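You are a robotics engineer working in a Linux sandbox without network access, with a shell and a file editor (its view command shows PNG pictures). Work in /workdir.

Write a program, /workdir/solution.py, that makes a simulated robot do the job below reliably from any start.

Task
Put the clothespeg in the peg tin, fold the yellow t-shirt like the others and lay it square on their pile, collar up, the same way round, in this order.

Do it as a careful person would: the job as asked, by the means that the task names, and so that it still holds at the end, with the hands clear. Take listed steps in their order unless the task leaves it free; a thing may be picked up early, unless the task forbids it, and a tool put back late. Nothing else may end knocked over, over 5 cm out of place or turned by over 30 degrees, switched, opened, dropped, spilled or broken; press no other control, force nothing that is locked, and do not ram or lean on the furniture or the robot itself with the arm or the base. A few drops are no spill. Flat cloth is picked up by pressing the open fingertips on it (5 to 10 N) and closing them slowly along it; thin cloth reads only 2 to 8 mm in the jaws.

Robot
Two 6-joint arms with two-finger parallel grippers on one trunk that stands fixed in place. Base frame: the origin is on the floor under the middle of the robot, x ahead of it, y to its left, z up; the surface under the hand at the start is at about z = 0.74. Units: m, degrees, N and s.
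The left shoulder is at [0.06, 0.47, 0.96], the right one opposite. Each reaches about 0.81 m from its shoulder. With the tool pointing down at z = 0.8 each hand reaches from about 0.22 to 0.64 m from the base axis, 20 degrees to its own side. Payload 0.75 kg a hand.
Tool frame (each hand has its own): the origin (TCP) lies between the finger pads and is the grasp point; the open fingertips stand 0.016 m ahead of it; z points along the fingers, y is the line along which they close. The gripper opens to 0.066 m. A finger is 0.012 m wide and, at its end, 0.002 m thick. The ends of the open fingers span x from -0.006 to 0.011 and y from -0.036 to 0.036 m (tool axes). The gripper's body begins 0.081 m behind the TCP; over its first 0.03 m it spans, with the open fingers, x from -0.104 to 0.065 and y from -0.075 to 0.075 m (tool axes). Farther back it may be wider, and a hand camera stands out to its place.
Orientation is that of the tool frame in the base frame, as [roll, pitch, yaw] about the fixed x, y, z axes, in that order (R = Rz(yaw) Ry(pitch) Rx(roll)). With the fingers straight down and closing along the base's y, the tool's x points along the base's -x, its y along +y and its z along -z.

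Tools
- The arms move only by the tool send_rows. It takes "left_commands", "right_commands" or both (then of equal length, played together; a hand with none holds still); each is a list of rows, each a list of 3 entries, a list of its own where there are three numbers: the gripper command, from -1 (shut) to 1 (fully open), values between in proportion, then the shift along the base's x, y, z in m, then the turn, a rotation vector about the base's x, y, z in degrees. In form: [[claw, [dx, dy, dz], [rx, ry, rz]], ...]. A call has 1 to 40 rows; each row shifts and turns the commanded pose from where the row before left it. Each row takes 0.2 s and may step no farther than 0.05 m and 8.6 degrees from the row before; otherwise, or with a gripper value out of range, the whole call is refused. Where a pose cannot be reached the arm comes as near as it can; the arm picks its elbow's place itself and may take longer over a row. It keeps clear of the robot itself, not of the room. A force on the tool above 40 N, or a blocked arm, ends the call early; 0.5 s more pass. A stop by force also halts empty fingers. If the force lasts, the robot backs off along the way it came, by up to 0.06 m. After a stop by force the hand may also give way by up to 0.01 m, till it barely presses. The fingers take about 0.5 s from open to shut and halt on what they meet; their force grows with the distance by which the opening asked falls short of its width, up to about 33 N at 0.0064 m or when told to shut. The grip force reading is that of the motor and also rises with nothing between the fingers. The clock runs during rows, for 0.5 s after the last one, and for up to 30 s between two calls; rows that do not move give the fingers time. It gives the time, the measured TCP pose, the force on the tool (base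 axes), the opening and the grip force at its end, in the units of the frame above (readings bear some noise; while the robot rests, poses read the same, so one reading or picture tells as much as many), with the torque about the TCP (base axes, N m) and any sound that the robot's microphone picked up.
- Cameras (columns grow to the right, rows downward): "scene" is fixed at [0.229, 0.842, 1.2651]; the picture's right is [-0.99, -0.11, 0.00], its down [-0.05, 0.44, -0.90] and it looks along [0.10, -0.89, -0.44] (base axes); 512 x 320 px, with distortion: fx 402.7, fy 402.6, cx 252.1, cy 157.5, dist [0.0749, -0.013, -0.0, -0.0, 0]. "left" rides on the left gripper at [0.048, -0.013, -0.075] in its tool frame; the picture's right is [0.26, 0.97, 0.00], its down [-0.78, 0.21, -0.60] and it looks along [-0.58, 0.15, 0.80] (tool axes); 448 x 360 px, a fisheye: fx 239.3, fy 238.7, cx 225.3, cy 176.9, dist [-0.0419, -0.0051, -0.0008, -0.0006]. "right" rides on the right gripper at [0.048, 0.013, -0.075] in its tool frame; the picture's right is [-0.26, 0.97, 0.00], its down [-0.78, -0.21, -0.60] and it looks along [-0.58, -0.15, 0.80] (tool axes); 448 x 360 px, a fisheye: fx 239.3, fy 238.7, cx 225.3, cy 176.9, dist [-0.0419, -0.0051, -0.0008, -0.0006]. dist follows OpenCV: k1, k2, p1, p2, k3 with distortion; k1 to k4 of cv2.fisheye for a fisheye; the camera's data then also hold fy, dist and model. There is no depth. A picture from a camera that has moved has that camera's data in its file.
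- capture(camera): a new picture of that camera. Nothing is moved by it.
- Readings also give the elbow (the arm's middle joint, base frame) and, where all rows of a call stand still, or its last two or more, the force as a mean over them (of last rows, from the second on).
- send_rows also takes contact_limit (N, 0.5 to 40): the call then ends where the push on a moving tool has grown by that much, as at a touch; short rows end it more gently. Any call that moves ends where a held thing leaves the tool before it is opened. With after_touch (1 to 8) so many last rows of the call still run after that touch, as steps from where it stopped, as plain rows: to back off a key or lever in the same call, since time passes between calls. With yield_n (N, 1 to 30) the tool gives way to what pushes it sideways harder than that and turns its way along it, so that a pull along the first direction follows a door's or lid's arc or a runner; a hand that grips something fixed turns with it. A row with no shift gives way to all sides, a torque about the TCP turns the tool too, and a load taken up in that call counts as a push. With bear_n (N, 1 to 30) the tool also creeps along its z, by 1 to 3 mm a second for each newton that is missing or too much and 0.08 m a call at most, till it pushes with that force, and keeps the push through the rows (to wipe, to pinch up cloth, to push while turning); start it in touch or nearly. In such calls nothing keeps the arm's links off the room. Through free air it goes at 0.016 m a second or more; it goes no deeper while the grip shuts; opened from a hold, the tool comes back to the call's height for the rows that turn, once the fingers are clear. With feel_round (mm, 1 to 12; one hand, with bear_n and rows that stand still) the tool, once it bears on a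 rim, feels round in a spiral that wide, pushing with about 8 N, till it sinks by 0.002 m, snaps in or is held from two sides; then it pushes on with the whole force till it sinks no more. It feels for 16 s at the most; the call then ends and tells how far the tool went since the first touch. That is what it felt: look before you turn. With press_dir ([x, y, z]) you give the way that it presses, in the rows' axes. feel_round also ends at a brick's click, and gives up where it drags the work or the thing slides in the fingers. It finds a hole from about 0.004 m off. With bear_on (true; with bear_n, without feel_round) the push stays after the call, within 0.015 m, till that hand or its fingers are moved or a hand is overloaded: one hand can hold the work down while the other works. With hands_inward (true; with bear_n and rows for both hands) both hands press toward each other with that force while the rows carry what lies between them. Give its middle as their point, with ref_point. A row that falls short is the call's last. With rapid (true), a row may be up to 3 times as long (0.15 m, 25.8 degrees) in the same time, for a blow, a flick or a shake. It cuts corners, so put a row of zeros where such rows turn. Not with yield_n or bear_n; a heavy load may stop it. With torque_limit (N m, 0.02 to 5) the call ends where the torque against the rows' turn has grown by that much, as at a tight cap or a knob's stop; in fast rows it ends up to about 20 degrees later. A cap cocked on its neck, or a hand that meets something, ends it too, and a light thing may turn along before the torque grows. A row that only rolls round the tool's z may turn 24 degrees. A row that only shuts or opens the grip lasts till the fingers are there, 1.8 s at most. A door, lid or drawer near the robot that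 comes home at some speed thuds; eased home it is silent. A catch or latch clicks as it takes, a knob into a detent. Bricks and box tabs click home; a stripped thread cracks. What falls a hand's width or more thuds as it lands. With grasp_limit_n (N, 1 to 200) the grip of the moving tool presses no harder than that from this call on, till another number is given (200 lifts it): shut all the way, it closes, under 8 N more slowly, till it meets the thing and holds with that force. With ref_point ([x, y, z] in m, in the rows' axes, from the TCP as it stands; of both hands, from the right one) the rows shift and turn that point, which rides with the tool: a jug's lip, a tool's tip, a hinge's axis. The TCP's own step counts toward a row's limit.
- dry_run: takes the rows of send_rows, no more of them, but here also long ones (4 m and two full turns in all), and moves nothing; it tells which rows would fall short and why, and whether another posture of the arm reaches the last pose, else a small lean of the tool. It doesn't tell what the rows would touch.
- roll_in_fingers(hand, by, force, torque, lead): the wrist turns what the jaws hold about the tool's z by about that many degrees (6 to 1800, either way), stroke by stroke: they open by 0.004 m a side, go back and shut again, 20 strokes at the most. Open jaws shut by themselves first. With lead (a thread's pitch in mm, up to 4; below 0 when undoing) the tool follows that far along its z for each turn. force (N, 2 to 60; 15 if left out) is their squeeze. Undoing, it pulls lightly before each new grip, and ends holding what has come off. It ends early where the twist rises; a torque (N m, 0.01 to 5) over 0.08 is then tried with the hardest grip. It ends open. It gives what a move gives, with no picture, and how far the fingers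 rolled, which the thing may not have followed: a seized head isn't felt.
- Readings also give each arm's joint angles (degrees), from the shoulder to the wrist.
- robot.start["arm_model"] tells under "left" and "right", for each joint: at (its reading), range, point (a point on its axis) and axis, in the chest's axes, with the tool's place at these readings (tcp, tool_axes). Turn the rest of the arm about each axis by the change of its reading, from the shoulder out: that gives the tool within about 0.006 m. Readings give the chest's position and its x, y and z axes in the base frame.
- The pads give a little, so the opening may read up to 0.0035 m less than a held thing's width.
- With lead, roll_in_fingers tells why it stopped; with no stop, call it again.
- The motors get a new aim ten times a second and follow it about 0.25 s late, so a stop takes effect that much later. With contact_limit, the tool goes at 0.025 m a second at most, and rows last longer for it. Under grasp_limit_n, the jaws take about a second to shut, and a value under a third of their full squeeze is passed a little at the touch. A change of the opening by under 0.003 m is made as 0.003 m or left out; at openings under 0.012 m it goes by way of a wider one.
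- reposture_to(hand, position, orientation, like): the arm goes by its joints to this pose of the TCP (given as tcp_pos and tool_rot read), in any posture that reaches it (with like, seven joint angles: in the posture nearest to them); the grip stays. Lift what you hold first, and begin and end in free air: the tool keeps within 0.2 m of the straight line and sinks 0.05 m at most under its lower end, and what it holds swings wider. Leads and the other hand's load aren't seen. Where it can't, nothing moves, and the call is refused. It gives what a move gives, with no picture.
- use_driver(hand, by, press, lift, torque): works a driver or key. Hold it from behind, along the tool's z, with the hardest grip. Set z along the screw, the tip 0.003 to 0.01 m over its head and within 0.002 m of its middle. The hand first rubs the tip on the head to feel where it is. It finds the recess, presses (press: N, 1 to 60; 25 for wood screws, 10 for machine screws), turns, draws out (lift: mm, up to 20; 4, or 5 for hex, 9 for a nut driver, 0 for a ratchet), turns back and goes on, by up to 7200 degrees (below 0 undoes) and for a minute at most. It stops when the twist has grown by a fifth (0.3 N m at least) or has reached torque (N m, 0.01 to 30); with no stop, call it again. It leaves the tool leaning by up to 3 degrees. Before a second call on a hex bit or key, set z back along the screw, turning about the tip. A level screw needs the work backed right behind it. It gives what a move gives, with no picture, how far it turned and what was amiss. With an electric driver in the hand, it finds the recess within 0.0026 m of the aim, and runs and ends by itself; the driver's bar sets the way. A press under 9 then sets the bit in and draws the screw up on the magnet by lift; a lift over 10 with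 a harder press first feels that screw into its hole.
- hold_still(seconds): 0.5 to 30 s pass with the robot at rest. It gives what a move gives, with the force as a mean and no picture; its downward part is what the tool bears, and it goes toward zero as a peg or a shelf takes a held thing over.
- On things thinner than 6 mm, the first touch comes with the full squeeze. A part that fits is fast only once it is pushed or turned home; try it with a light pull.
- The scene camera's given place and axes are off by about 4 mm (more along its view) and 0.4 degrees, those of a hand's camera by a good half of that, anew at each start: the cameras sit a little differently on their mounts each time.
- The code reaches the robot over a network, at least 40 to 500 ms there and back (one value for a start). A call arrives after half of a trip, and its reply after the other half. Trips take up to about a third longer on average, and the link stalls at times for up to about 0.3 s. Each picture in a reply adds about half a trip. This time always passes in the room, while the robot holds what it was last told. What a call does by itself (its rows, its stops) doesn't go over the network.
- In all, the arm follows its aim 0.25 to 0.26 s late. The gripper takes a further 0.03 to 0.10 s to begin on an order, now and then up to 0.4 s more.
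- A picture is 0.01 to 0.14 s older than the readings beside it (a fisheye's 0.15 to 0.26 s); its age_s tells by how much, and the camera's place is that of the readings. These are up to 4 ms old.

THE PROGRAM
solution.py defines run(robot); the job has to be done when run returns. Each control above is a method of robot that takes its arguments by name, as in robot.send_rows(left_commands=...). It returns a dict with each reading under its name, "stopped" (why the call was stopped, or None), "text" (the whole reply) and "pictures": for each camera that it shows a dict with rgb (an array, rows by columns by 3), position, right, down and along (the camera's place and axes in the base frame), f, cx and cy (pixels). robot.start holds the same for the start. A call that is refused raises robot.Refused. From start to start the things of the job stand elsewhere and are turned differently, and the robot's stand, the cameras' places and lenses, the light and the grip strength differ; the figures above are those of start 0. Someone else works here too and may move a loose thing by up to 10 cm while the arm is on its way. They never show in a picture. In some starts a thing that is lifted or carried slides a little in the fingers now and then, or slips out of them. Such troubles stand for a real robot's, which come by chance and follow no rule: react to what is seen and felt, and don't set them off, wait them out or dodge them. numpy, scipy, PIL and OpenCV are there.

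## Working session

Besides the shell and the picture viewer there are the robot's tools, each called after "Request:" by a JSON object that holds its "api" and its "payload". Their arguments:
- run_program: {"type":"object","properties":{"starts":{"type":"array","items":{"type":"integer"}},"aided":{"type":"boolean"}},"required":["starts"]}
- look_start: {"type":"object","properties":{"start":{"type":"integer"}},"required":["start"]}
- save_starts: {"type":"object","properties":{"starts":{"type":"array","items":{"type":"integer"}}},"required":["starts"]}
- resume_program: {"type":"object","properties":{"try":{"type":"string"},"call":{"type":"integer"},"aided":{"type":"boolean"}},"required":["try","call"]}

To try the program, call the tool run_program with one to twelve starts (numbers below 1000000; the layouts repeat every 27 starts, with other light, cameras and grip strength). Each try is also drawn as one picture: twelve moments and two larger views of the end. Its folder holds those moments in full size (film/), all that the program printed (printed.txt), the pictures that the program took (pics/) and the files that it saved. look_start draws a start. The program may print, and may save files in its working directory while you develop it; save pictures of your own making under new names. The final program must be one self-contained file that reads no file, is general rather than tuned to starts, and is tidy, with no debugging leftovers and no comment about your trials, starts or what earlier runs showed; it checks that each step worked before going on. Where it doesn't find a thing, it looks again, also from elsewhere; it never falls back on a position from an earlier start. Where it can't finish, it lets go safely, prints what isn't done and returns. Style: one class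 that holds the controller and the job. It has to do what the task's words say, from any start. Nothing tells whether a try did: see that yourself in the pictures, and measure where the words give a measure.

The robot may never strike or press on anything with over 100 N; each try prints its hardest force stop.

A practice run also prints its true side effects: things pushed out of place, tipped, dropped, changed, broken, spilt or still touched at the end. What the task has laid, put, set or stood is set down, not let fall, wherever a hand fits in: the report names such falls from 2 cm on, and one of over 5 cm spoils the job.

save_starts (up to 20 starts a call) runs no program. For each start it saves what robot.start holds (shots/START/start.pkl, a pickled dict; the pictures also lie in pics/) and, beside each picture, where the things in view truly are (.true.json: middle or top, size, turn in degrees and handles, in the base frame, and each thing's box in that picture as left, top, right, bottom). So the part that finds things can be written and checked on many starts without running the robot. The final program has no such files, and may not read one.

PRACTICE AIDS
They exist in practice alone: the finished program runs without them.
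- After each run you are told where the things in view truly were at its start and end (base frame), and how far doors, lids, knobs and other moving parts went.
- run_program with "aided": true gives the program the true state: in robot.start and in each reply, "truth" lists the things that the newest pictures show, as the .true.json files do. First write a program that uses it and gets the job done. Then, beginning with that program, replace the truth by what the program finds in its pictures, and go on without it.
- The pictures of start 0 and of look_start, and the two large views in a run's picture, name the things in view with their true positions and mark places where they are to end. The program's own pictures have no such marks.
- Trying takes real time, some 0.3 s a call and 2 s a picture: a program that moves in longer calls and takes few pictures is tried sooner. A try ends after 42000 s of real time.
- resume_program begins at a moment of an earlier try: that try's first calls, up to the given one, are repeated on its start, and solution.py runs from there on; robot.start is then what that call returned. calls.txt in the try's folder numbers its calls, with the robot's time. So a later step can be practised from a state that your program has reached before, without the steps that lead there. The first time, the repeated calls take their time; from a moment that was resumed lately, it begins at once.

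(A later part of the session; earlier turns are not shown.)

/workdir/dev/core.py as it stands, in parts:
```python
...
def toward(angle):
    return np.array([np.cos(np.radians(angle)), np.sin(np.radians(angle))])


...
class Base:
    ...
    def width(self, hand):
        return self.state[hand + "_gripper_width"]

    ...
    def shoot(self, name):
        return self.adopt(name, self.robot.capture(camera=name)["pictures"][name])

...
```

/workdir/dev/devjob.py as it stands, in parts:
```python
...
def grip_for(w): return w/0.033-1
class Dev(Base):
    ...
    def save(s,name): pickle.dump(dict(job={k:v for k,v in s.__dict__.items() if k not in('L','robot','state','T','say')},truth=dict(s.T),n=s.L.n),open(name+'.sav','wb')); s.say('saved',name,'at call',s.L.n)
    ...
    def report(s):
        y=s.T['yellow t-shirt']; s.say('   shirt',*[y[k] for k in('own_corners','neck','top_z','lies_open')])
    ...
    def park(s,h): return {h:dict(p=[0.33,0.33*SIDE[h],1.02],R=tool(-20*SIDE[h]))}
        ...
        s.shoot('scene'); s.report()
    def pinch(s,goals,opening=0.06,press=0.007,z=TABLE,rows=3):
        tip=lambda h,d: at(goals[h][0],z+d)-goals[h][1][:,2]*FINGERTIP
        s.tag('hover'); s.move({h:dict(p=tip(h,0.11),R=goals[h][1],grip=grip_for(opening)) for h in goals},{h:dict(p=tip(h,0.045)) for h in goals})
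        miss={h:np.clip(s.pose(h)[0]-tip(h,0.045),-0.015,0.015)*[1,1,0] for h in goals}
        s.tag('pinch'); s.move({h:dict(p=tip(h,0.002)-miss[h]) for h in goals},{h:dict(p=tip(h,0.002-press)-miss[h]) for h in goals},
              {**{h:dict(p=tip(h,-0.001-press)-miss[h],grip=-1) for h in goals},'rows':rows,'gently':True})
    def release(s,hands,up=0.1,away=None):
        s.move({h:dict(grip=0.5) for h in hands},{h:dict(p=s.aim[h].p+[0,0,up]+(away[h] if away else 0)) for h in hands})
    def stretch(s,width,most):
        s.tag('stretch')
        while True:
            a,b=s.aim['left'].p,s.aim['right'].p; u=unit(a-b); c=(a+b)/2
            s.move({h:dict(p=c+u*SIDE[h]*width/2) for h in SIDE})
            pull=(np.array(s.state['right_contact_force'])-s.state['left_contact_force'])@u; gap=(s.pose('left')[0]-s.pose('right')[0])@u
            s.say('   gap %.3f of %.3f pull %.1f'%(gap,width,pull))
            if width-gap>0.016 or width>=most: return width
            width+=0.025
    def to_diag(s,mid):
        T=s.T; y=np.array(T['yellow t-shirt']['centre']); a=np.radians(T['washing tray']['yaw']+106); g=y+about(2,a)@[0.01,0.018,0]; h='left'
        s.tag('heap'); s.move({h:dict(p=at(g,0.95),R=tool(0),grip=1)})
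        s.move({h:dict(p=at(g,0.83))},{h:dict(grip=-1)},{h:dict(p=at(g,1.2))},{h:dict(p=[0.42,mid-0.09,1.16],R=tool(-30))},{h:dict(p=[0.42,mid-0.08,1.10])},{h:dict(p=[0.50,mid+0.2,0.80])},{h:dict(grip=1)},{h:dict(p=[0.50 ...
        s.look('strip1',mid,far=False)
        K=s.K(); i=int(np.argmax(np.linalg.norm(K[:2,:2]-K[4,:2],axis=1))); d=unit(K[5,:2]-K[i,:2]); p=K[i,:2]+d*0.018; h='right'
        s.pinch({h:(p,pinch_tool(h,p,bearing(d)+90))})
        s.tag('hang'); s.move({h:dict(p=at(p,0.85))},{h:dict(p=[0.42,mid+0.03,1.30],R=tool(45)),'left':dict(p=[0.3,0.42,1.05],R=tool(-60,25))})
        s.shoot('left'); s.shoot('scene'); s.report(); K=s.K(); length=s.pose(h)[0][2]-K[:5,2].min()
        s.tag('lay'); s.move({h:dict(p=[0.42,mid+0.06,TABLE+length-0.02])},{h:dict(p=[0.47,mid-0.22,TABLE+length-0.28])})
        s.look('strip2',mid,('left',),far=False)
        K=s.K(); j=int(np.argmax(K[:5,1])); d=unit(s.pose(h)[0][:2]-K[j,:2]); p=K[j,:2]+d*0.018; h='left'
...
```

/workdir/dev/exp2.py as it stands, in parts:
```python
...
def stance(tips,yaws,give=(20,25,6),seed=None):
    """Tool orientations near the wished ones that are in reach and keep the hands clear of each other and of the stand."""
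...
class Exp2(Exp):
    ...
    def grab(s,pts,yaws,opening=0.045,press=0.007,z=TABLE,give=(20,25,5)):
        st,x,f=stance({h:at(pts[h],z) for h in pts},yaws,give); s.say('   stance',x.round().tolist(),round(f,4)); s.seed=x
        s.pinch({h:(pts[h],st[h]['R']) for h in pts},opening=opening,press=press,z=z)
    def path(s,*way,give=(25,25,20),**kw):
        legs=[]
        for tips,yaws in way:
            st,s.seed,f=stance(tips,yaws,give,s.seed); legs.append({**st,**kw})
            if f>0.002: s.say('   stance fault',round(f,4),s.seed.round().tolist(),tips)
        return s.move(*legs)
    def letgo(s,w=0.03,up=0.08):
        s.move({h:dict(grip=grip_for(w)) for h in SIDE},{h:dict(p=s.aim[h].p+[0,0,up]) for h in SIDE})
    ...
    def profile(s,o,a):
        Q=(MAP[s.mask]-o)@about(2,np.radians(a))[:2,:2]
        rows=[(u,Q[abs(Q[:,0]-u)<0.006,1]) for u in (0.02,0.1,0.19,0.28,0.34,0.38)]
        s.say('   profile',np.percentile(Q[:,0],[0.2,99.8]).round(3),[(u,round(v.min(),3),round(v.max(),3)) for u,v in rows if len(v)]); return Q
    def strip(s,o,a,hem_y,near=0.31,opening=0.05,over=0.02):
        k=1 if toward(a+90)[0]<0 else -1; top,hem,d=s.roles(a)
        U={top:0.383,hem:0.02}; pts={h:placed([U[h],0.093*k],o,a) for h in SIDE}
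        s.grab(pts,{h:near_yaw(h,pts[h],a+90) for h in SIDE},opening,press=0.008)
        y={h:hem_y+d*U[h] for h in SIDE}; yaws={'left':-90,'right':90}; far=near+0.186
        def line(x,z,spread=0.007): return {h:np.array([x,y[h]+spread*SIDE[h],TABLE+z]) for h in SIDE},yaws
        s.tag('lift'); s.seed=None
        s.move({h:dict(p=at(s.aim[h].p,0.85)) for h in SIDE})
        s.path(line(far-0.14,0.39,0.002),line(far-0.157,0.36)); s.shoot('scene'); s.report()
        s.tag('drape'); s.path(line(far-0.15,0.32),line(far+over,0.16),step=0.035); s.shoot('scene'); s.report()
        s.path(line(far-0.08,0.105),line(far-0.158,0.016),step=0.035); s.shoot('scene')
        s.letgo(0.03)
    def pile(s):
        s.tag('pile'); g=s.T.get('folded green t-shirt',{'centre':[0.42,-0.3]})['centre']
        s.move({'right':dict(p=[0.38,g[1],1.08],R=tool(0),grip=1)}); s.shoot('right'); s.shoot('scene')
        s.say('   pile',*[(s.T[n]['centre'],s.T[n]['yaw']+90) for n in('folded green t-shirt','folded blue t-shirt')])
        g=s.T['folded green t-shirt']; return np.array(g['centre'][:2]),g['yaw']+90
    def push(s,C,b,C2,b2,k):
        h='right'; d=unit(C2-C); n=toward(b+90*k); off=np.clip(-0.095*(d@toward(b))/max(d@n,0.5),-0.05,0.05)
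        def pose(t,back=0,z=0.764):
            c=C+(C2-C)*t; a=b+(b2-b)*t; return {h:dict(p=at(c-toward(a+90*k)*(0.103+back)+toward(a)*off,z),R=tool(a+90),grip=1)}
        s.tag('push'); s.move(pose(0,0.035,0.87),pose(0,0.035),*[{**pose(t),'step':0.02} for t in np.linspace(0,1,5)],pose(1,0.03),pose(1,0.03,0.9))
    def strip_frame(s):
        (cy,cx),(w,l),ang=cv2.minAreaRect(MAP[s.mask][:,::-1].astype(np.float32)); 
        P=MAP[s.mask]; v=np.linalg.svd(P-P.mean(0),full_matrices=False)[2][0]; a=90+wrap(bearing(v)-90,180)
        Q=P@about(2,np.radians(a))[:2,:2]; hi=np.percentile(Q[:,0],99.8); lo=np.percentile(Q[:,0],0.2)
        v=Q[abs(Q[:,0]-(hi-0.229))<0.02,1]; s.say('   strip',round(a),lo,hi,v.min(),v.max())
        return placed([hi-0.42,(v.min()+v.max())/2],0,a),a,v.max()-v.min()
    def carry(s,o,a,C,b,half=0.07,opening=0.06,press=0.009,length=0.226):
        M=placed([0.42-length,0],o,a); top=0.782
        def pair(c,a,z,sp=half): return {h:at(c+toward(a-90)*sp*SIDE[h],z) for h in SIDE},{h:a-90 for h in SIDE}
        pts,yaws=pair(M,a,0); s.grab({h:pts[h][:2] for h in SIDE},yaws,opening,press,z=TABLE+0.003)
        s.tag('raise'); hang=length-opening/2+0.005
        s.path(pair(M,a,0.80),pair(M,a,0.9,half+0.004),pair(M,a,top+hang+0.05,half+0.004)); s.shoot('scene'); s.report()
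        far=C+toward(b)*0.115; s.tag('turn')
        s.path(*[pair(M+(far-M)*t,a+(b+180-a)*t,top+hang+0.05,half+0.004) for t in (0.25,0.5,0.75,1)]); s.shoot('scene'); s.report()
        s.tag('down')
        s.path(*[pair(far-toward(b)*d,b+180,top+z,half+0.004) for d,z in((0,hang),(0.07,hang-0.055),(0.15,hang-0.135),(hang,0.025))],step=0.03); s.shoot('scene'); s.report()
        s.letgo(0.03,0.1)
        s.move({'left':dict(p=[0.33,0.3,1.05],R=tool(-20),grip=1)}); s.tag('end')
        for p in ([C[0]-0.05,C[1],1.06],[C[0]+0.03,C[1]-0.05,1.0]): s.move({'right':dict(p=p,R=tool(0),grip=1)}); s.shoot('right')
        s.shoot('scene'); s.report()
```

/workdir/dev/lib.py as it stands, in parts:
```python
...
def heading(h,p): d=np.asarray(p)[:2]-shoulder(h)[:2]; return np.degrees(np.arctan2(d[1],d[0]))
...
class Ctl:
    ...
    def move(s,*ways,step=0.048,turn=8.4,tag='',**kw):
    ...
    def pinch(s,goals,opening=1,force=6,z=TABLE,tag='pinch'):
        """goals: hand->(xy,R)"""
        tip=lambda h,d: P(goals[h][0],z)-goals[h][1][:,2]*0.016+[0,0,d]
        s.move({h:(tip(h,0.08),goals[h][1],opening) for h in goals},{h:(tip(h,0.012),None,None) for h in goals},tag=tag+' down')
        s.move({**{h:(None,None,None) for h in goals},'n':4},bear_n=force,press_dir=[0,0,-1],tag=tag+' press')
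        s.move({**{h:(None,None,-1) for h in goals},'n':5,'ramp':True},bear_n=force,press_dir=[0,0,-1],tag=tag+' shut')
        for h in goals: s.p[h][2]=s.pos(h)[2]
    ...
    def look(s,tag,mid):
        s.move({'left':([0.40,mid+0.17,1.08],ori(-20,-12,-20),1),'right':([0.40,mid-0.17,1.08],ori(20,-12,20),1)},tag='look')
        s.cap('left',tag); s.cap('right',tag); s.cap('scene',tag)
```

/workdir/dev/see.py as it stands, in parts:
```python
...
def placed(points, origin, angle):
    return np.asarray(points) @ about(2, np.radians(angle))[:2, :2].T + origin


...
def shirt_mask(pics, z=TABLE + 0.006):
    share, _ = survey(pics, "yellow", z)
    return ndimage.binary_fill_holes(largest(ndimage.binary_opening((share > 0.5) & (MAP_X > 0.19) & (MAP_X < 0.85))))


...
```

View /workdir/dev/out/m1.png

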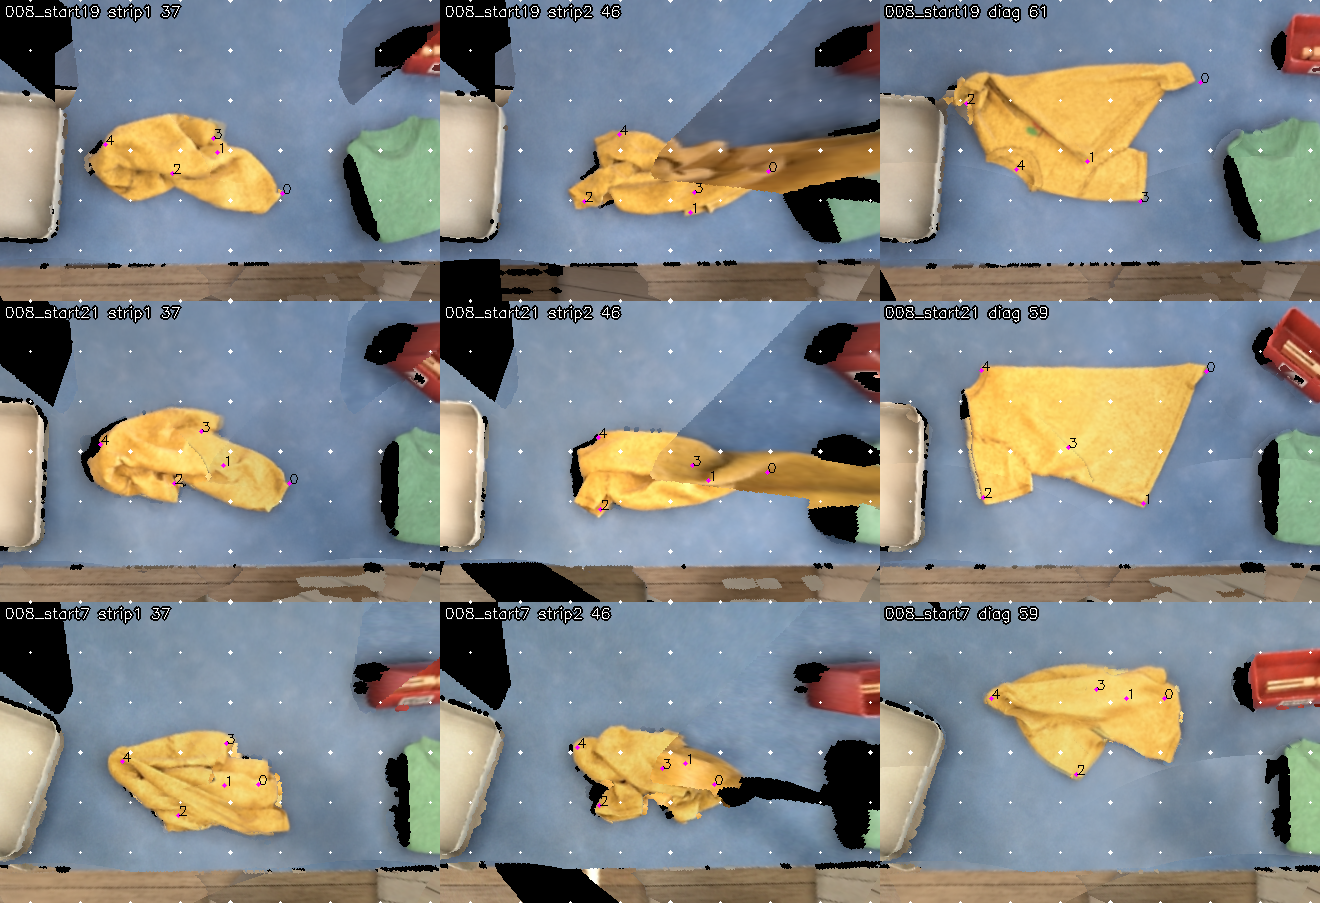

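View /workdir/dev/out/m.png

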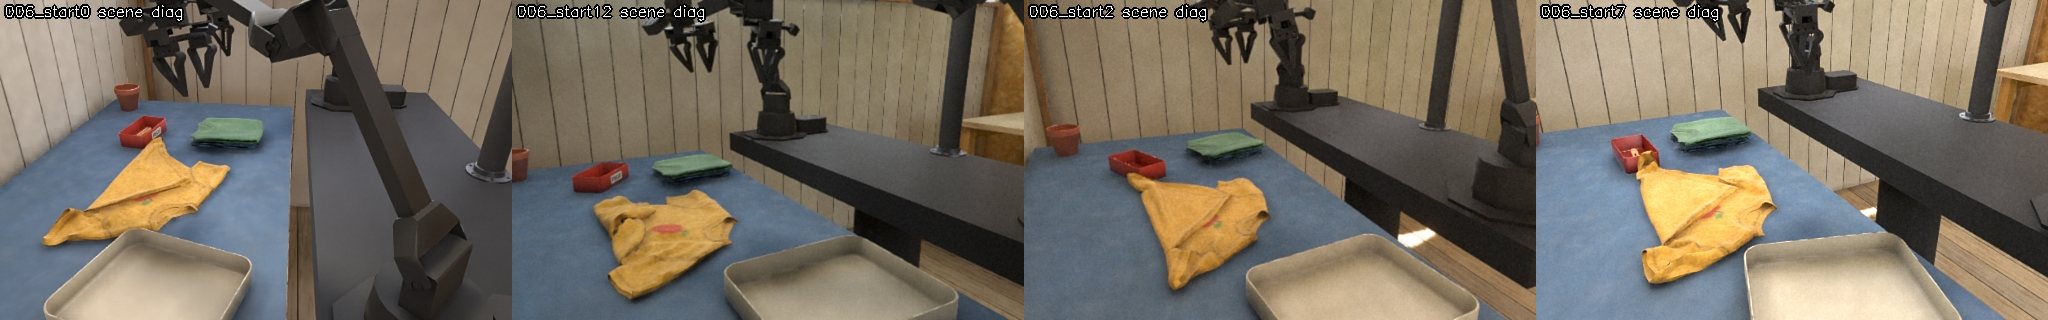

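```bash
cd /workdir; python3 - <<'EOF'
s=open('dev/exp2.py').read()
s=s.replace("s.path(line(far-0.14,0.39,0.002),line(far-0.157,0.36))","s.path(line(far-0.13,0.39,0.002),line(far-0.142,0.36))")
s=s.replace("s.path(line(far-0.15,0.32),line(far+over,0.16),step=0.035)","s.path(line(far-0.135,0.325),line(far+0.003,0.192),step=0.035)")
s=s.replace("s.path(line(far-0.08,0.105),line(far-0.158,0.016),step=0.035)","s.path(line(far-0.09,0.12),line(near+0.008,0.016),step=0.035)")
s=s[:s.index("    def carry(")]+'''    def pinch(s,goals,opening=0.06,press=0.007,z=TABLE,rows=3):
        shift=getattr(s,'shift',None) or {h:np.zeros(3) for h in goals}; s.shift=None
        tip=lambda h,d: at(goals[h][0],z+d)-goals[h][1][:,2]*FINGERTIP
        s.tag('hover'); s.move({h:dict(p=tip(h,0.11)-shift[h],R=goals[h][1],grip=grip_for(opening)) for h in goals},{h:dict(p=tip(h,0.045)-shift[h]) for h in goals})
        miss={h:np.clip(s.pose(h)[0]-tip(h,0.045)+shift[h],-0.015,0.015)*[1,1,0] for h in goals}
        s.tag('pinch'); s.move({h:dict(p=tip(h,0.002)-miss[h]-shift[h]) for h in goals},{h:dict(p=tip(h,0.002-press)-miss[h]-shift[h]) for h in goals},
              {**{h:dict(p=tip(h,-0.001-press)-miss[h],grip=-1) for h in goals},'rows':rows,'gently':True})
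    def carry(s,M,a,w,C,b,top,kind,length=0.226):
        """M: middle of the fold; a: where the collar points."""
        half=w/2-0.02; opening={'edge':0.04,'pleat':0.06,'fold':0.05}[kind]
        def pair(c,a,z,more=0): return {h:at(c+toward(a+90)*(half+more)*SIDE[h],z) for h in SIDE},{h:a+s.roll0[h] for h in SIDE}
        s.roll0={h:0 if kind=='edge' else -90*SIDE[h] for h in SIDE}
        pts,yaws=pair(M,a,0)
        if kind=='edge': s.shift={h:at(-toward(a+90)*SIDE[h]*opening/2,0) for h in SIDE}
        if kind=='fold': s.shift={h:at(toward(a)*opening/2,0) for h in SIDE}
        s.grab({h:pts[h][:2] for h in SIDE},yaws,opening,0.009,z=TABLE+0.002,give=(20,25,8))
        s.tag('raise'); hang=length-0.012*(kind!='edge'); up=top+hang+0.045
        s.path(pair(M,a,0.79),pair(M,a,0.88,0.004),pair(M,a,up,0.004)); s.shoot('scene'); s.report()
        far=C+toward(b)*0.115; s.tag('turn')
        s.path(*[pair(M+(far-M)*t,a+(b-a)*t,up,0.004) for t in (0.25,0.5,0.75,1)]); s.shoot('scene'); s.report()
        s.tag('down')
        s.path(*[pair(far-toward(b)*d,b,top+z,0.004) for d,z in((-0.005,hang+0.01),(0.07,hang-0.05),(0.15,hang-0.135),(hang,0.028))],step=0.03); s.shoot('scene'); s.report()
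        s.move({h:dict(grip=grip_for(0.025)) for h in SIDE},{h:dict(p=s.aim[h].p+[0,0.01*SIDE[h],0.06]) for h in SIDE},{h:dict(p=s.aim[h].p+[0.02,0.06*SIDE[h],0.16]) for h in SIDE})
    def bundle(s,z):
        m=shirt_mask(s.pics,z); P=MAP[m]; lo,hi=np.percentile(P,0.3,0),np.percentile(P,99.7,0)
        near=P[P[:,0]<lo[0]+0.04]; s.say('   bundle',lo,hi,hi-lo,m.sum()*CELL**2)
        return np.array([np.percentile(P[:,0],2),(near[:,1].min()+near[:,1].max())/2]),np.ptp(near[:,1])
'''
open('dev/exp2.py','w').write(s)
EOF
cat > dev/t.py <<'EOF'
import sys,time; sys.path.insert(0,'/workdir/dev')
from exp2 import *
def pair(c,a,z,r,sp=0.073): return {h:at(np.array(c)+toward(a+90)*sp*SIDE[h],z) for h in SIDE},{h:a+r*SIDE[h] for h in SIDE}
for name,r,M,a,C,top in (('edge',0,(0.41,0.02),90,(0.42,0.08),0.74),('edge m',0,(0.41,0.145),-90,(0.41,-0.2),0.782),('fold',-90,(0.32,0.08),0,(0.42,-0.13),0.782),('pleat',-90,(0.41,0.0),90,(0.42,0.08),0.74),('pleat m',-90,(0.41,0.05),-90,(0.42,0.08),0.74)):
    print(name); b=0; M=np.array(M); far=np.array(C)+toward(b)*0.115
    st,x,f=stance(*pair(M,a,0.742,r),(20,25,8)); print('  pinch',x.round(),round(f,4))
    for t_ in (0,0.25,0.5,0.75,1):
        st,x,f=stance(*pair(M+(far-M)*t_,a+(b-a)*t_,top+0.27,r),(25,25,20),x); print('  ',x.round(),round(f,4))
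    for d,z in((0,0.23),(0.07,0.175),(0.15,0.09),(0.226,0.028)):
        st,x,f=stance(*pair(far-toward(b)*d,b,top+z,r),(25,25,20),x); print('  ',d,x.round(),round(f,4))
EOF
python3 dev/t.py
```

```text
edge
  pinch [ 2. -7. -0.  2. 21. -2.] 0.0
   [  1.  -2.  -2.  -2.  29. -13.] 0.0002
   [ 0. -0. -0.  0. 31. -8.] 0.0001
   [ 0.  0.  0.  0. 32.  1.] 0.0001
   [ 0.  1. -2.  0. 33.  9.] 0.0
   [ 0. 10. -5.  0. 30. 22.] 0.0001
   0 [ 0.  6. -3.  0. 27. 20.] 0.0
   0.07 [ 2. -3. -4.  1. 13. 10.] 0.0
   0.15 [ 3. -5. -8.  3.  5.  8.] 0.0
   0.226 [ 3. -5. -8.  3.  5.  8.] 0.0
edge m
  pinch [ -1.   2.  -0.  -1. -27.   2.] 0.0
   [  0.   7.   4.   0. -41.  11.] 0.0
   [  0.  20.   6.   0. -16.  15.] 0.0001
   [ 0. 33.  0.  0. -1.  6.] 0.0001
   [  0.  45. -14.   0.   0.   0.] 0.0001
   [  0.  34. -59.   0.   0.   0.] 0.0001
   0 [  0.  34. -53.   0.   0.   0.] 0.0001
   0.07 [  0.  25. -36.   0.   0.   0.] 0.0
   0.15 [  0.  15. -22.   0.   0.   0.] 0.0
   0.226 [ -1.   7. -13.  -1.  -2.   4.] 0.0
fold
  pinch [ -0. -13.  -0.  -0. -13.  -0.] 0.0536
   [-26.  -3.   3. -23.  13.  -1.] 0.0
   [-10.   4.  11. -10.  13.   7.] 0.0
   [-10.   9.  10.  -9.  12.   6.] 0.0
   [-2. 28. 17. -2.  5. -4.] 0.0001
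   [ 0. 42. 32.  0.  7. -8.] 0.0001
   0 [ 0. 39. 28.  0.  3. -4.] 0.0
   0.07 [-2. 26. 14. -2.  5.  1.] 0.0
   0.15 [-9.  7. 10. -9.  7. 10.] 0.0
   0.226 [-10.   3.  10. -10.   3.  10.] 0.0001
pleat
  pinch [  0. -12.   1.  -1. -13.  -1.] 0.0536
   [ -4.   9. -10.   3.  -8. -27.] 0.0
   [ -4.   9.  -5.   3.  -7. -28.] 0.0
   [ -1.   1.  -3.   0.   1. -31.] 0.0
   [  0.   3.   1.   0.  14. -30.] 0.0
   [  0.   8.   8.   0.  30. -22.] 0.0001
   0 [  0.   6.   4.   0.  27. -20.] 0.0
   0.07 [ 7. 13. -8.  7. 14. -8.] 0.0
   0.15 [ 10.   3. -11.  10.   3. -11.] 0.0
   0.226 [  9.   3. -11.   9.   3. -11.] 0.0002
pleat m
  pinch [-0. -1.  0. -0. -0.  0.] 0.0579
   [ -6. -14.  10.   1.  18.  15.] 0.0001
   [ -6. -14.  11.   0.  17.  13.] 0.0024
   [-6.  0. 14. -5. 18.  8.] 0.0
   [-2. 10. 10. -2. 26. -3.] 0.0001
   [  0.   8.   8.   0.  30. -22.] 0.0001
   0 [  0.   6.   4.   0.  27. -20.] 0.0
   0.07 [ 7. 13. -8.  7. 14. -8.] 0.0
   0.15 [ 10.   3. -11.  10.   3. -11.] 0.0
   0.226 [  9.   3. -11.   9.   3. -11.] 0.0001
```

```bash
cd /workdir; python3 - <<'EOF'
s=open('dev/exp2.py').read()
s=s.replace("s.roll0={h:0 if kind=='edge' else -90*SIDE[h] for h in SIDE}","s.roll0={h:{'edge':0,'fold':90,'pleat':-90*np.sign(a)}[kind] for h in SIDE}")
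open('dev/exp2.py','w').write(s)
s=open('dev/t.py').read()
s=s.replace("a+r*SIDE[h]","a+r").replace("('fold',-90","('fold',90").replace("('pleat m',-90","('pleat m',90").replace("('edge',0,(0.41,0.02),90,(0.42,0.08),0.74),('edge m',0,(0.41,0.145),-90,(0.41,-0.2),0.782),","")
open('dev/t.py','w').write(s)
EOF
python3 dev/t.py
cat > solution.py <<'EOF'
import sys; sys.path.insert(0,'/workdir/dev')
from exp2 import *
def run(robot):
    s=Exp2(robot,'/workdir/runs/012_start21/flat.sav'); s.mid=0.03
    s.strip(np.array([0.498,-0.18]),90,-0.17,near=0.32); s.look('strip'); s.save('strip'); o,a,w=s.strip_frame(); s.profile(o,a)
    s.carry(placed([0.42-0.226,0],o,a),a,w,np.array([0.43,0.07]),0,0.74,'edge'); s.mid=0.07; s.look('bundle'); s.save('bundle')
    M,w=s.bundle(0.755); s.move(s.park('left')); C,b=s.pile(); s.push(C,b,np.array([0.42,-0.15]),0,1); C2,b2=s.pile(); s.save('pushed')
    s.carry(M+[0.018,0],0,w,C2,b2,0.782,'fold'); s.mid=-0.1; s.look('end',hands=('right',)); s.bundle(0.80); s.save('end')
EOF
```

```text
fold
  pinch [ 0. -3.  0.  0. 12.  0.] 0.0001
   [ 0. -3.  0.  0. 12.  0.] 0.0001
   [ 0. -3.  0.  0. 12.  0.] 0.0001
   [ -1. -13.  -6.  -1.   8.   1.] 0.0
   [  0. -28. -17.   0.   5.  -4.] 0.0
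   [  0. -42. -32.   0.   7.  -8.] 0.0
   0 [  0. -39. -28.   0.   3.  -4.] 0.0
   0.07 [  0. -26. -14.   0.   0.   0.] 0.0
   0.15 [ -1. -11.  -3.  -2.   9.   2.] 0.0
   0.226 [ 0. -3.  0.  0. 12.  0.] 0.0001
pleat
  pinch [ 2. 17. -1.  0. 11.  6.] 0.0001
   [ 1. 12. -4. -4. 17. 20.] 0.0
   [-0.  8.  0. -3.  9. 27.] 0.0
   [ 0.  1. -0. -1. -1. 31.] 0.0001
   [  0.   2.   2.   0. -15.  30.] 0.0
   [  0.   8.   8.   0. -30.  22.] 0.0001
   0 [  0.   5.   4.   0. -28.  19.] 0.0
   0.07 [  1.   7.  -1.   1. -15.   7.] 0.0
   0.15 [ 0. 12. -0.  0. -3.  0.] 0.0001
   0.226 [ 0. 12.  0.  0. -3.  0.] 0.0001
pleat m
  pinch [-0.  2. -0. -0. 13.  0.] 0.0001
   [  0.  13. -11.  -1.  11.  11.] 0.0001
   [  0.  10. -13.   0.  15.   7.] 0.0001
   [  0.   3. -14.   0.  19.   2.] 0.0001
   [  0.  -4. -12.   0.  25.  -5.] 0.0001
   [  0.  -8.  -8.   0.  30. -22.] 0.0
   0 [  0.  -5.  -4.   0.  27. -20.] 0.0
   0.07 [ 0.  0.  0.  0. 14. -8.] 0.0
   0.15 [ 0. -3.  0.  0. 12.  0.] 0.0001
   0.226 [ 0. -3.  0.  0. 12.  0.] 0.0001
```

Request:
{"api": "resume_program", "payload": {"try": "012_start21", "call": 73, "aided": true}}

```text
start 21: the program ran to its end; ended at 251 s after 56 calls; force stops 0; side effects: wash pile was pushed out of place; picture: runs/013_start21/film.png
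truly, at the start (base frame, m): clothespeg middle [0.498, 0.077, 0.748], turned 50.0 degrees; wash tin top [0.675, -0.385, 0.744], turned -129.0 degrees; yellow t-shirt middle [0.453, 0.358, 0.777], its own corners (two of the hem, then the upper outer ends) [[0.438, 0.338, 0.745], [0.445, 0.389, 0.746], [0.416, 0.441, 0.745], [0.505, 0.313, 0.745]], the middle of its top edge [0.449, 0.384, 0.813], 18% lying open; washing tray middle [0.449, 0.366, 0.76], turned -89.0 degrees; folded green t-shirt middle [0.424, -0.405, 0.771], turned -94.0 degrees; folded blue t-shirt middle [0.434, -0.417, 0.75], turned -96.0 degrees
truly, at the end (base frame, m): clothespeg middle [0.672, -0.39, 0.752], turned -129.0 degrees; wash tin top [0.675, -0.385, 0.744], turned -129.0 degrees; yellow t-shirt middle [0.453, -0.162, 0.795], its own corners (two of the hem, then the upper outer ends) [[0.48, -0.184, 0.785], [0.568, -0.222, 0.747], [0.561, -0.12, 0.741], [0.45, -0.127, 0.784]], the middle of its top edge [0.499, -0.16, 0.784], 31% lying open; folded green t-shirt middle [0.415, -0.163, 0.771], turned -88.0 degrees; folded blue t-shirt middle [0.429, -0.171, 0.75], turned -89.0 degrees; peg tin middle [0.675, -0.385, 0.762], turned -129.0 degrees
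```

```bash
cd /workdir; cut -c1-230 runs/013_start21/log.txt; python3 dev/view.py 3 013_start21 'strip,bundle,end' "(0.24,0.66),(-0.3,0.3),0.001"
```

```text
   stance [0.0, 0.0, 0.0, 0.0, 0.0, 0.0] 0.0
#74 hover [147.3 s,10 rows,real 5]  | l [0.405,0.203,0.801] e[2,1,3] lean 1 F[0,0,1] w49.8 | r [0.405,-0.16,0.801] e[2,-2,6] lean 2 F[1,0,2] w50.1
#75 pinch [149.8 s,5 rows,real 19]  | l [0.403,0.202,0.747] e[7,-1,11] lean 1 F[0,1,14] w3.1 | r [0.403,-0.158,0.747] e[5,0,12] lean 1 F[0,-2,10] w7.8
#76 lift [151.3 s,3 rows,real 19]  | l [0.403,0.202,0.85] e[-4,6,-13] lean 3 F[0,0,-2] w2.8 | r [0.403,-0.158,0.85] e[-3,-6,-10] lean 3 F[0,0,-4] w3.4
#77 lift [153.9 s,8 rows,real 27]  | l [0.364,0.22,1.116] e[6,-3,-6] lean 2 F[4,-3,2] w2.8 | r [0.364,-0.157,1.116] e[8,3,-5] lean 2 F[5,5,4] w3.4
   shirt [[0.358, -0.182, 1.043], [0.371, -0.182, 0.857], [0.385, 0.141, 0.763], [0.336, 0.163, 0.969]] [0.375, 0.24, 0.998] 1.106 0.15
#79 drape [157.0 s,8 rows,real 28]  | l [0.509,0.22,0.948] e[-3,-1,-5] lean 2 F[-6,3,-1] w2.8 | r [0.509,-0.157,0.948] e[-1,1,-2] lean 2 F[-7,-4,-2] w3.4
   shirt [[0.494, -0.184, 0.879], [0.464, -0.179, 0.742], [0.397, 0.135, 0.746], [0.471, 0.161, 0.806]] [0.507, 0.242, 0.835] 0.942 0.31
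#81 drape [160.2 s,8 rows,real 35]  | l [0.328,0.22,0.772] e[3,0,4] lean 1 F[0,-1,0] w2.8 | r [0.328,-0.157,0.772] e[2,0,6] lean 2 F[1,0,3] w3.4
#83 drape [162.5 s,3 rows,real 20]  | l [0.328,0.22,0.852] e[-2,4,-8] lean 2 F[0,1,-2] w30.0 | r [0.328,-0.157,0.852] e[-2,-5,-8] lean 3 F[0,0,-2] w30.2
#84 strip [165.2 s,9 rows,real 5]  | l [0.37,0.2,1.12] e[0,-1,-3] lean 1 F[-4,3,-2] w65.8 | r [0.37,-0.14,1.12] e[1,4,-2] lean 1 F[-5,-5,-6] w66.1
#87 strip [168.1 s,4 rows,real 3]  | l [0.52,0.22,1.08] e[1,1,-5] lean 11 F[-7,3,-3] w65.8 | r [0.52,-0.16,1.08] e[2,2,0] lean 14 F[-5,-2,-1] w66.1
   shirt [[0.364, -0.186, 0.742], [0.443, -0.177, 0.742], [0.392, 0.135, 0.746], [0.417, 0.156, 0.745]] [0.428, 0.242, 0.742] 0.767 0.51
saved strip at call 90
   strip 89 -0.1757888161896676 0.2563870711036749 -0.4957776928790242 -0.3235074997699336
   profile [-0.012  0.42 ] [(0.02, np.float64(-0.088), np.float64(0.092)), (0.1, np.float64(-0.087), np.float64(0.089)), (0.19, np.float64(-0.086), np.float64(0.086)), (0.28, np.float64(-0.081), np.float64(0.087)), (0.34, np.float
   stance [3.0, -9.0, -0.0, 3.0, 21.0, -1.0] 0.0
#91 hover [174.9 s,18 rows,real 12]  | l [0.324,0.029,0.803] e[3,3,2] lean 7 F[1,0,2] w39.8 | r [0.496,0.019,0.802] e[2,-3,-1] lean 22 F[-2,-1,0] w40.0
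#92 pinch [177.4 s,5 rows,real 34]  | l [0.341,0.026,0.748] e[-2,-5,12] lean 8 F[-5,6,16] w7.3 | r [0.474,0.022,0.747] e[14,0,16] lean 23 F[7,5,10] w0.0
#93 raise [180.1 s,7 rows,real 53]  | l [0.339,0.027,1.027] e[3,2,-6] lean 3 F[-4,6,-4] w2.8 | r [0.477,0.017,1.025] e[1,4,-25] lean 29 F[0,1,-2] w0.0
   shirt [[0.312, 0.031, 0.805], [0.384, -0.074, 0.752], [0.372, 0.112, 0.746], [0.346, 0.022, 0.835]] [0.318, 0.044, 0.796] 1.016 0.17
#95 turn [184.5 s,13 rows,real 58]  | l [0.541,0.142,1.026] e[2,-2,-7] lean 15 F[3,-3,2] w2.5 | r [0.537,-0.005,1.024] e[4,-1,-14] lean 36 F[1,-1,-1] w0.0
   shirt [[0.541, 0.17, 0.799], [0.476, 0.035, 0.753], [0.508, 0.154, 0.748], [0.526, 0.141, 0.839]] [0.575, 0.177, 0.797] 1.017 0.15
#97 down [189.3 s,14 rows,real 76]  | l [0.321,0.142,0.784] e[1,5,-7] lean 11 F[4,-3,-2] w2.5 | r [0.317,-0.002,0.784] e[1,-5,-10] lean 10 F[3,5,-2] w0.0
   shirt [[0.467, 0.202, 0.744], [0.425, 0.035, 0.753], [0.502, 0.163, 0.741], [0.473, 0.129, 0.756]] [0.538, 0.175, 0.76] 0.801 0.25
#99 down [197.3 s,6 rows,real 109]  | l [0.341,0.202,0.944] e[-2,1,-9] lean 11 F[0,-1,-2] w25.5 | r [0.337,-0.062,0.944] e[1,0,-11] lean 10 F[2,2,-1] w24.9
#100 bundle [199.2 s,4 rows,real 4]  | l [0.37,0.24,1.12] e[2,-3,-5] lean 1 F[-2,1,-2] w65.5 | r [0.37,-0.1,1.12] e[3,2,-2] lean 3 F[-5,-5,-2] w65.5
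#103 bundle [201.9 s,4 rows,real 4]  | l [0.52,0.26,1.08] e[1,0,-4] lean 11 F[-5,3,-3] w65.5 | r [0.52,-0.12,1.08] e[2,0,-1] lean 20 F[0,1,2] w65.5
   shirt [[0.467, 0.202, 0.744], [0.425, 0.035, 0.753], [0.502, 0.163, 0.741], [0.474, 0.129, 0.755]] [0.537, 0.177, 0.76] 0.799 0.25
saved bundle at call 106
   bundle [0.312 0.032] [0.588 0.228] [0.276 0.196] 0.037072
#107 bundle [206.1 s,5 rows,real 5]  | l [0.33,0.33,1.02] e[5,0,1] lean 1 F[3,-1,0] w65.5
#108 pile [208.6 s,8 rows,real 8]  | r [0.38,-0.405,1.08] e[7,3,0] lean 1 F[4,1,0] w65.5
   pile ([0.424, -0.405, 0.771], -4.0) ([0.434, -0.417, 0.75], -6.0)
#111 push [217.8 s,36 rows,real 22]  | r [0.428,-0.283,0.9] e[-3,0,-8] lean 3 F[0,0,-2] w65.5
#112 pile [220.9 s,11 rows,real 6]  | r [0.38,-0.163,1.08] e[3,-1,0] lean 0 F[-4,-4,-3] w65.5
   pile ([0.415, -0.163, 0.771], 2.0) ([0.429, -0.171, 0.75], 1.0)
saved pushed at call 114
   stance [3.0, -19.0, 8.0, 4.0, 20.0, -9.0] 0.0052
#115 hover [226.5 s,17 rows,real 9]  | l [0.319,0.169,0.802] e[5,1,6] lean 19 F[0,0,1] w50.4 | r [0.315,0.11,0.802] e[3,-2,1] lean 21 F[0,0,2] w49.6
#116 pinch [228.9 s,5 rows,real 40]  | l [0.339,0.168,0.747] e[-1,-5,13] lean 20 F[-7,5,21] w2.8 | r [0.337,0.112,0.747] e[-10,9,15] lean 23 F[-6,-7,13] w2.2
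#117 raise [231.8 s,8 rows,real 59]  | l [0.343,0.17,1.057] e[5,1,-6] lean 6 F[-1,2,-2] w2.5 | r [0.339,0.104,1.054] e[-1,6,-20] lean 30 F[-2,-2,-2] w2.2
   shirt [[0.317, 0.139, 0.847], [0.375, 0.065, 0.753], [0.373, 0.195, 0.741], [0.32, 0.158, 0.878]] [0.313, 0.167, 0.82] 1.043 0.13
   stance fault 0.0022 [1.0, -8.0, 4.0, 3.0, 26.0, -12.0] {'left': array([0.38873814, 0.09325229, 1.041     ]), 'right': array([0.38922683, 0.03725443, 1.041     ])}
#119 turn [236.4 s,13 rows,real 64]  | l [0.522,-0.118,1.047] e[5,1,-13] lean 64 F[-6,7,-2] w2.5 | r [0.529,-0.189,1.057] e[1,5,-5] lean 8 F[4,3,2] w2.2
   shirt [[0.505, -0.185, 0.857], [0.559, -0.204, 0.759], [0.562, -0.123, 0.741], [0.511, -0.163, 0.879]] [0.5, -0.151, 0.821] 1.048 0.11
#121 down [241.2 s,13 rows,real 72]  | l [0.311,-0.13,0.823] e[3,3,-15] lean 33 F[2,-7,-1] w2.2 | r [0.317,-0.198,0.826] e[1,-1,0] lean 13 F[4,3,-3] w2.0
   shirt [[0.479, -0.184, 0.785], [0.566, -0.222, 0.748], [0.561, -0.12, 0.741], [0.448, -0.128, 0.785]] [0.499, -0.16, 0.784] 0.834 0.31
#123 down [244.7 s,6 rows,real 53]  | l [0.331,-0.07,0.983] e[2,-3,-17] lean 33 F[3,-5,0] w25.2 | r [0.337,-0.258,0.986] e[-2,2,-6] lean 13 F[0,-1,-2] w24.9
#124 end [247.2 s,8 rows,real 5]  | r [0.37,-0.27,1.12] e[2,0,0] lean 1 F[-3,-3,-3] w65.8
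#126 end [249.4 s,4 rows,real 4]  | r [0.52,-0.29,1.08] e[-1,2,-1] lean 11 F[-6,-1,-2] w65.8
   shirt [[0.48, -0.184, 0.785], [0.568, -0.222, 0.747], [0.561, -0.12, 0.741], [0.45, -0.127, 0.784]] [0.499, -0.16, 0.784] 0.832 0.31
   bundle [ 0.316 -0.276] [ 0.58  -0.064] [0.264 0.212] 0.041568
saved end at call 128
```

View /workdir/dev/out/m.png

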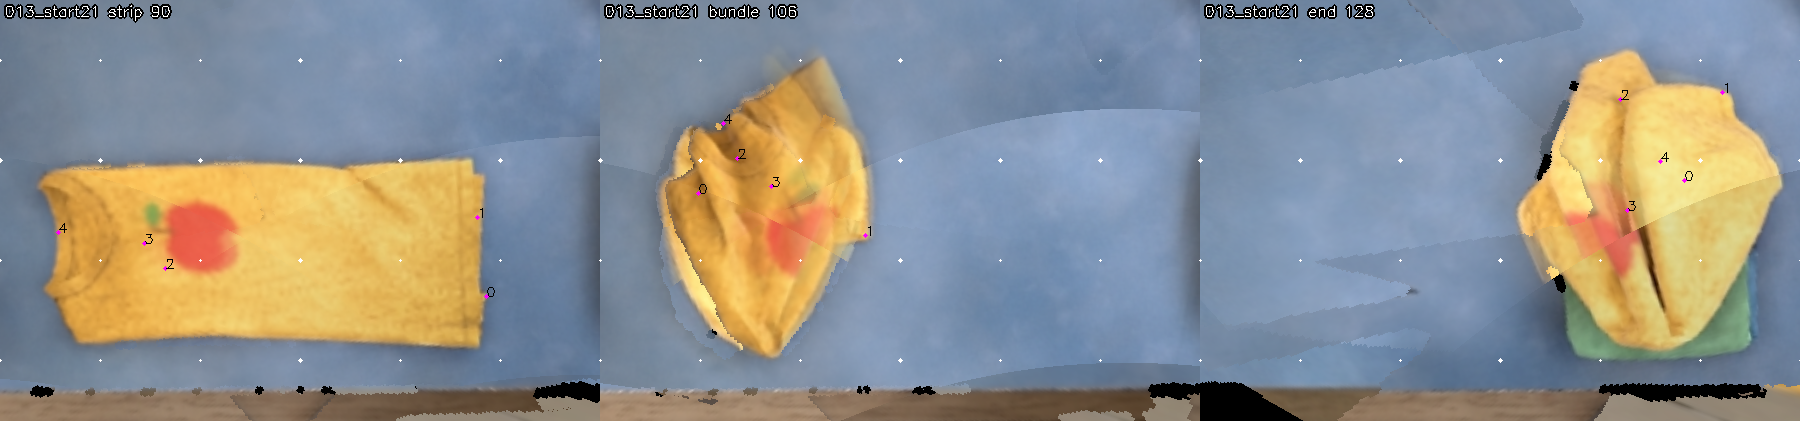

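View /workdir/runs/013_start21/film.png

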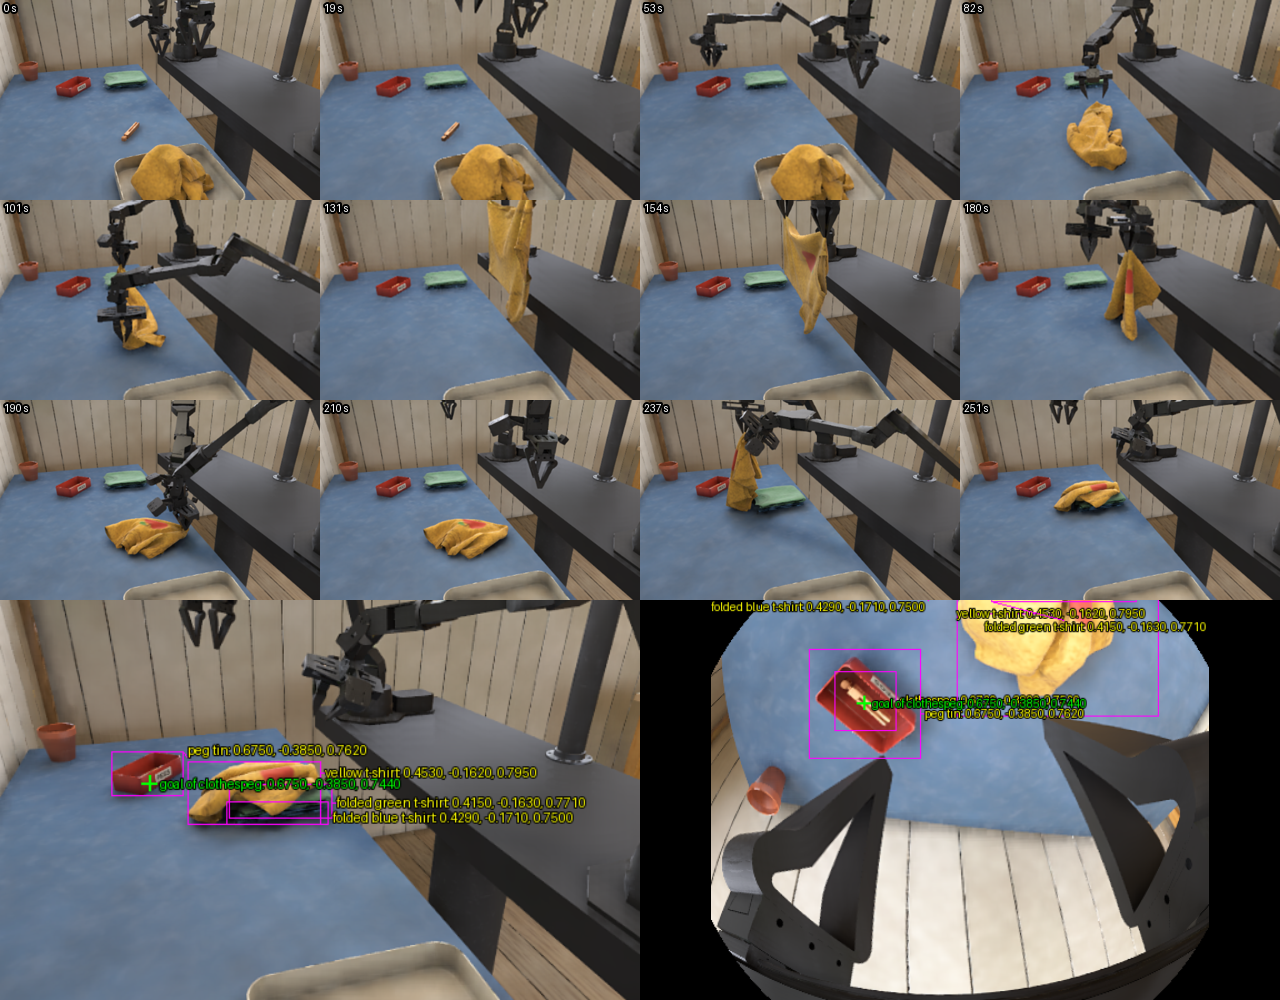

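```bash
cd /workdir; python3 - <<'EOF'
s=open('dev/exp2.py').read()
s=s.replace("miss={h:np.clip(s.pose(h)[0]-tip(h,0.045)+shift[h],-0.015,0.015)*[1,1,0] for h in goals}","miss={h:np.clip(s.pose(h)[0]-tip(h,0.045)+shift[h],-0.015,0.015)*[1,1,0]+at(toward(heading(h,goals[h][0])),0)*0.003 for h in goals}")
s=s.replace("""        if kind=='edge': s.shift={h:at(-toward(a+90)*SIDE[h]*opening/2,0) for h in SIDE}
        if kind=='fold': s.shift={h:at(toward(a)*opening/2,0) for h in SIDE}
""","")
s=s.replace("{'edge':0.04,'pleat':0.06,'fold':0.05}","{'edge':0.056,'pleat':0.064,'fold':0.056}")
s=s.replace("""        s.tag('raise');""","""        if min(s.width(h) for h in SIDE)<0.0012: s.say('EMPTY'); s.letgo(); s.look('empty'); return False
        s.tag('raise');""")
s=s.replace("s.path(pair(M,a,0.79),pair(M,a,0.88,0.004),pair(M,a,up,0.004)); s.shoot('scene'); s.report()","s.path(pair(M,a,0.79),pair(M,a,0.86,0.004)); s.shoot('scene'); s.path(pair(M,a,up,0.004)); s.shoot('scene'); s.report()")
s=s.replace("""s.aim[h].p+[0.02,0.06*SIDE[h],0.16]) for h in SIDE})
""","""s.aim[h].p+[0.02,0.06*SIDE[h],0.16]) for h in SIDE}); return True
""")
open('dev/exp2.py','w').write(s)
EOF
cat > solution.py <<'EOF'
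import sys; sys.path.insert(0,'/workdir/dev')
from exp2 import *
def run(robot):
    s=Exp2(robot,'/workdir/runs/013_start21/strip.sav'); s.mid=0.07
    o,a,w=s.strip_frame()
    if s.carry(placed([0.42-0.226,0],o,a),a,w,np.array([0.43,0.07]),0,0.74,'pleat'): s.look('bundle'); s.bundle(0.755); s.save('bundle')
EOF
```

```text
(no output)
```

Request:
{"api": "resume_program", "payload": {"try": "013_start21", "call": 90, "aided": true}}

```text
start 21: the program ran to its end; ended at 201 s after 19 calls; force stops 0; side effects: none; picture: runs/014_start21/film.png
truly, at the start (base frame, m): clothespeg middle [0.498, 0.077, 0.748], turned 50.0 degrees; wash tin top [0.675, -0.385, 0.744], turned -129.0 degrees; yellow t-shirt middle [0.453, 0.358, 0.777], its own corners (two of the hem, then the upper outer ends) [[0.438, 0.338, 0.745], [0.445, 0.389, 0.746], [0.416, 0.441, 0.745], [0.505, 0.313, 0.745]], the middle of its top edge [0.449, 0.384, 0.813], 18% lying open; washing tray middle [0.449, 0.366, 0.76], turned -89.0 degrees; folded green t-shirt middle [0.424, -0.405, 0.771], turned -94.0 degrees; folded blue t-shirt middle [0.434, -0.417, 0.75], turned -96.0 degrees
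truly, at the end (base frame, m): clothespeg middle [0.672, -0.39, 0.752], turned -129.0 degrees; wash tin top [0.675, -0.385, 0.744], turned -129.0 degrees; yellow t-shirt middle [0.416, 0.072, 0.753], its own corners (two of the hem, then the upper outer ends) [[0.501, 0.178, 0.742], [0.476, -0.05, 0.755], [0.495, 0.057, 0.749], [0.473, 0.089, 0.743]], the middle of its top edge [0.531, 0.082, 0.742], 34% lying open; washing tray middle [0.451, 0.486, 0.76], turned -92.0 degrees; folded green t-shirt middle [0.424, -0.405, 0.771], turned -94.0 degrees; peg tin middle [0.675, -0.385, 0.762], turned -129.0 degrees; folded blue t-shirt middle [0.434, -0.417, 0.75], turned -96.0 degrees
```

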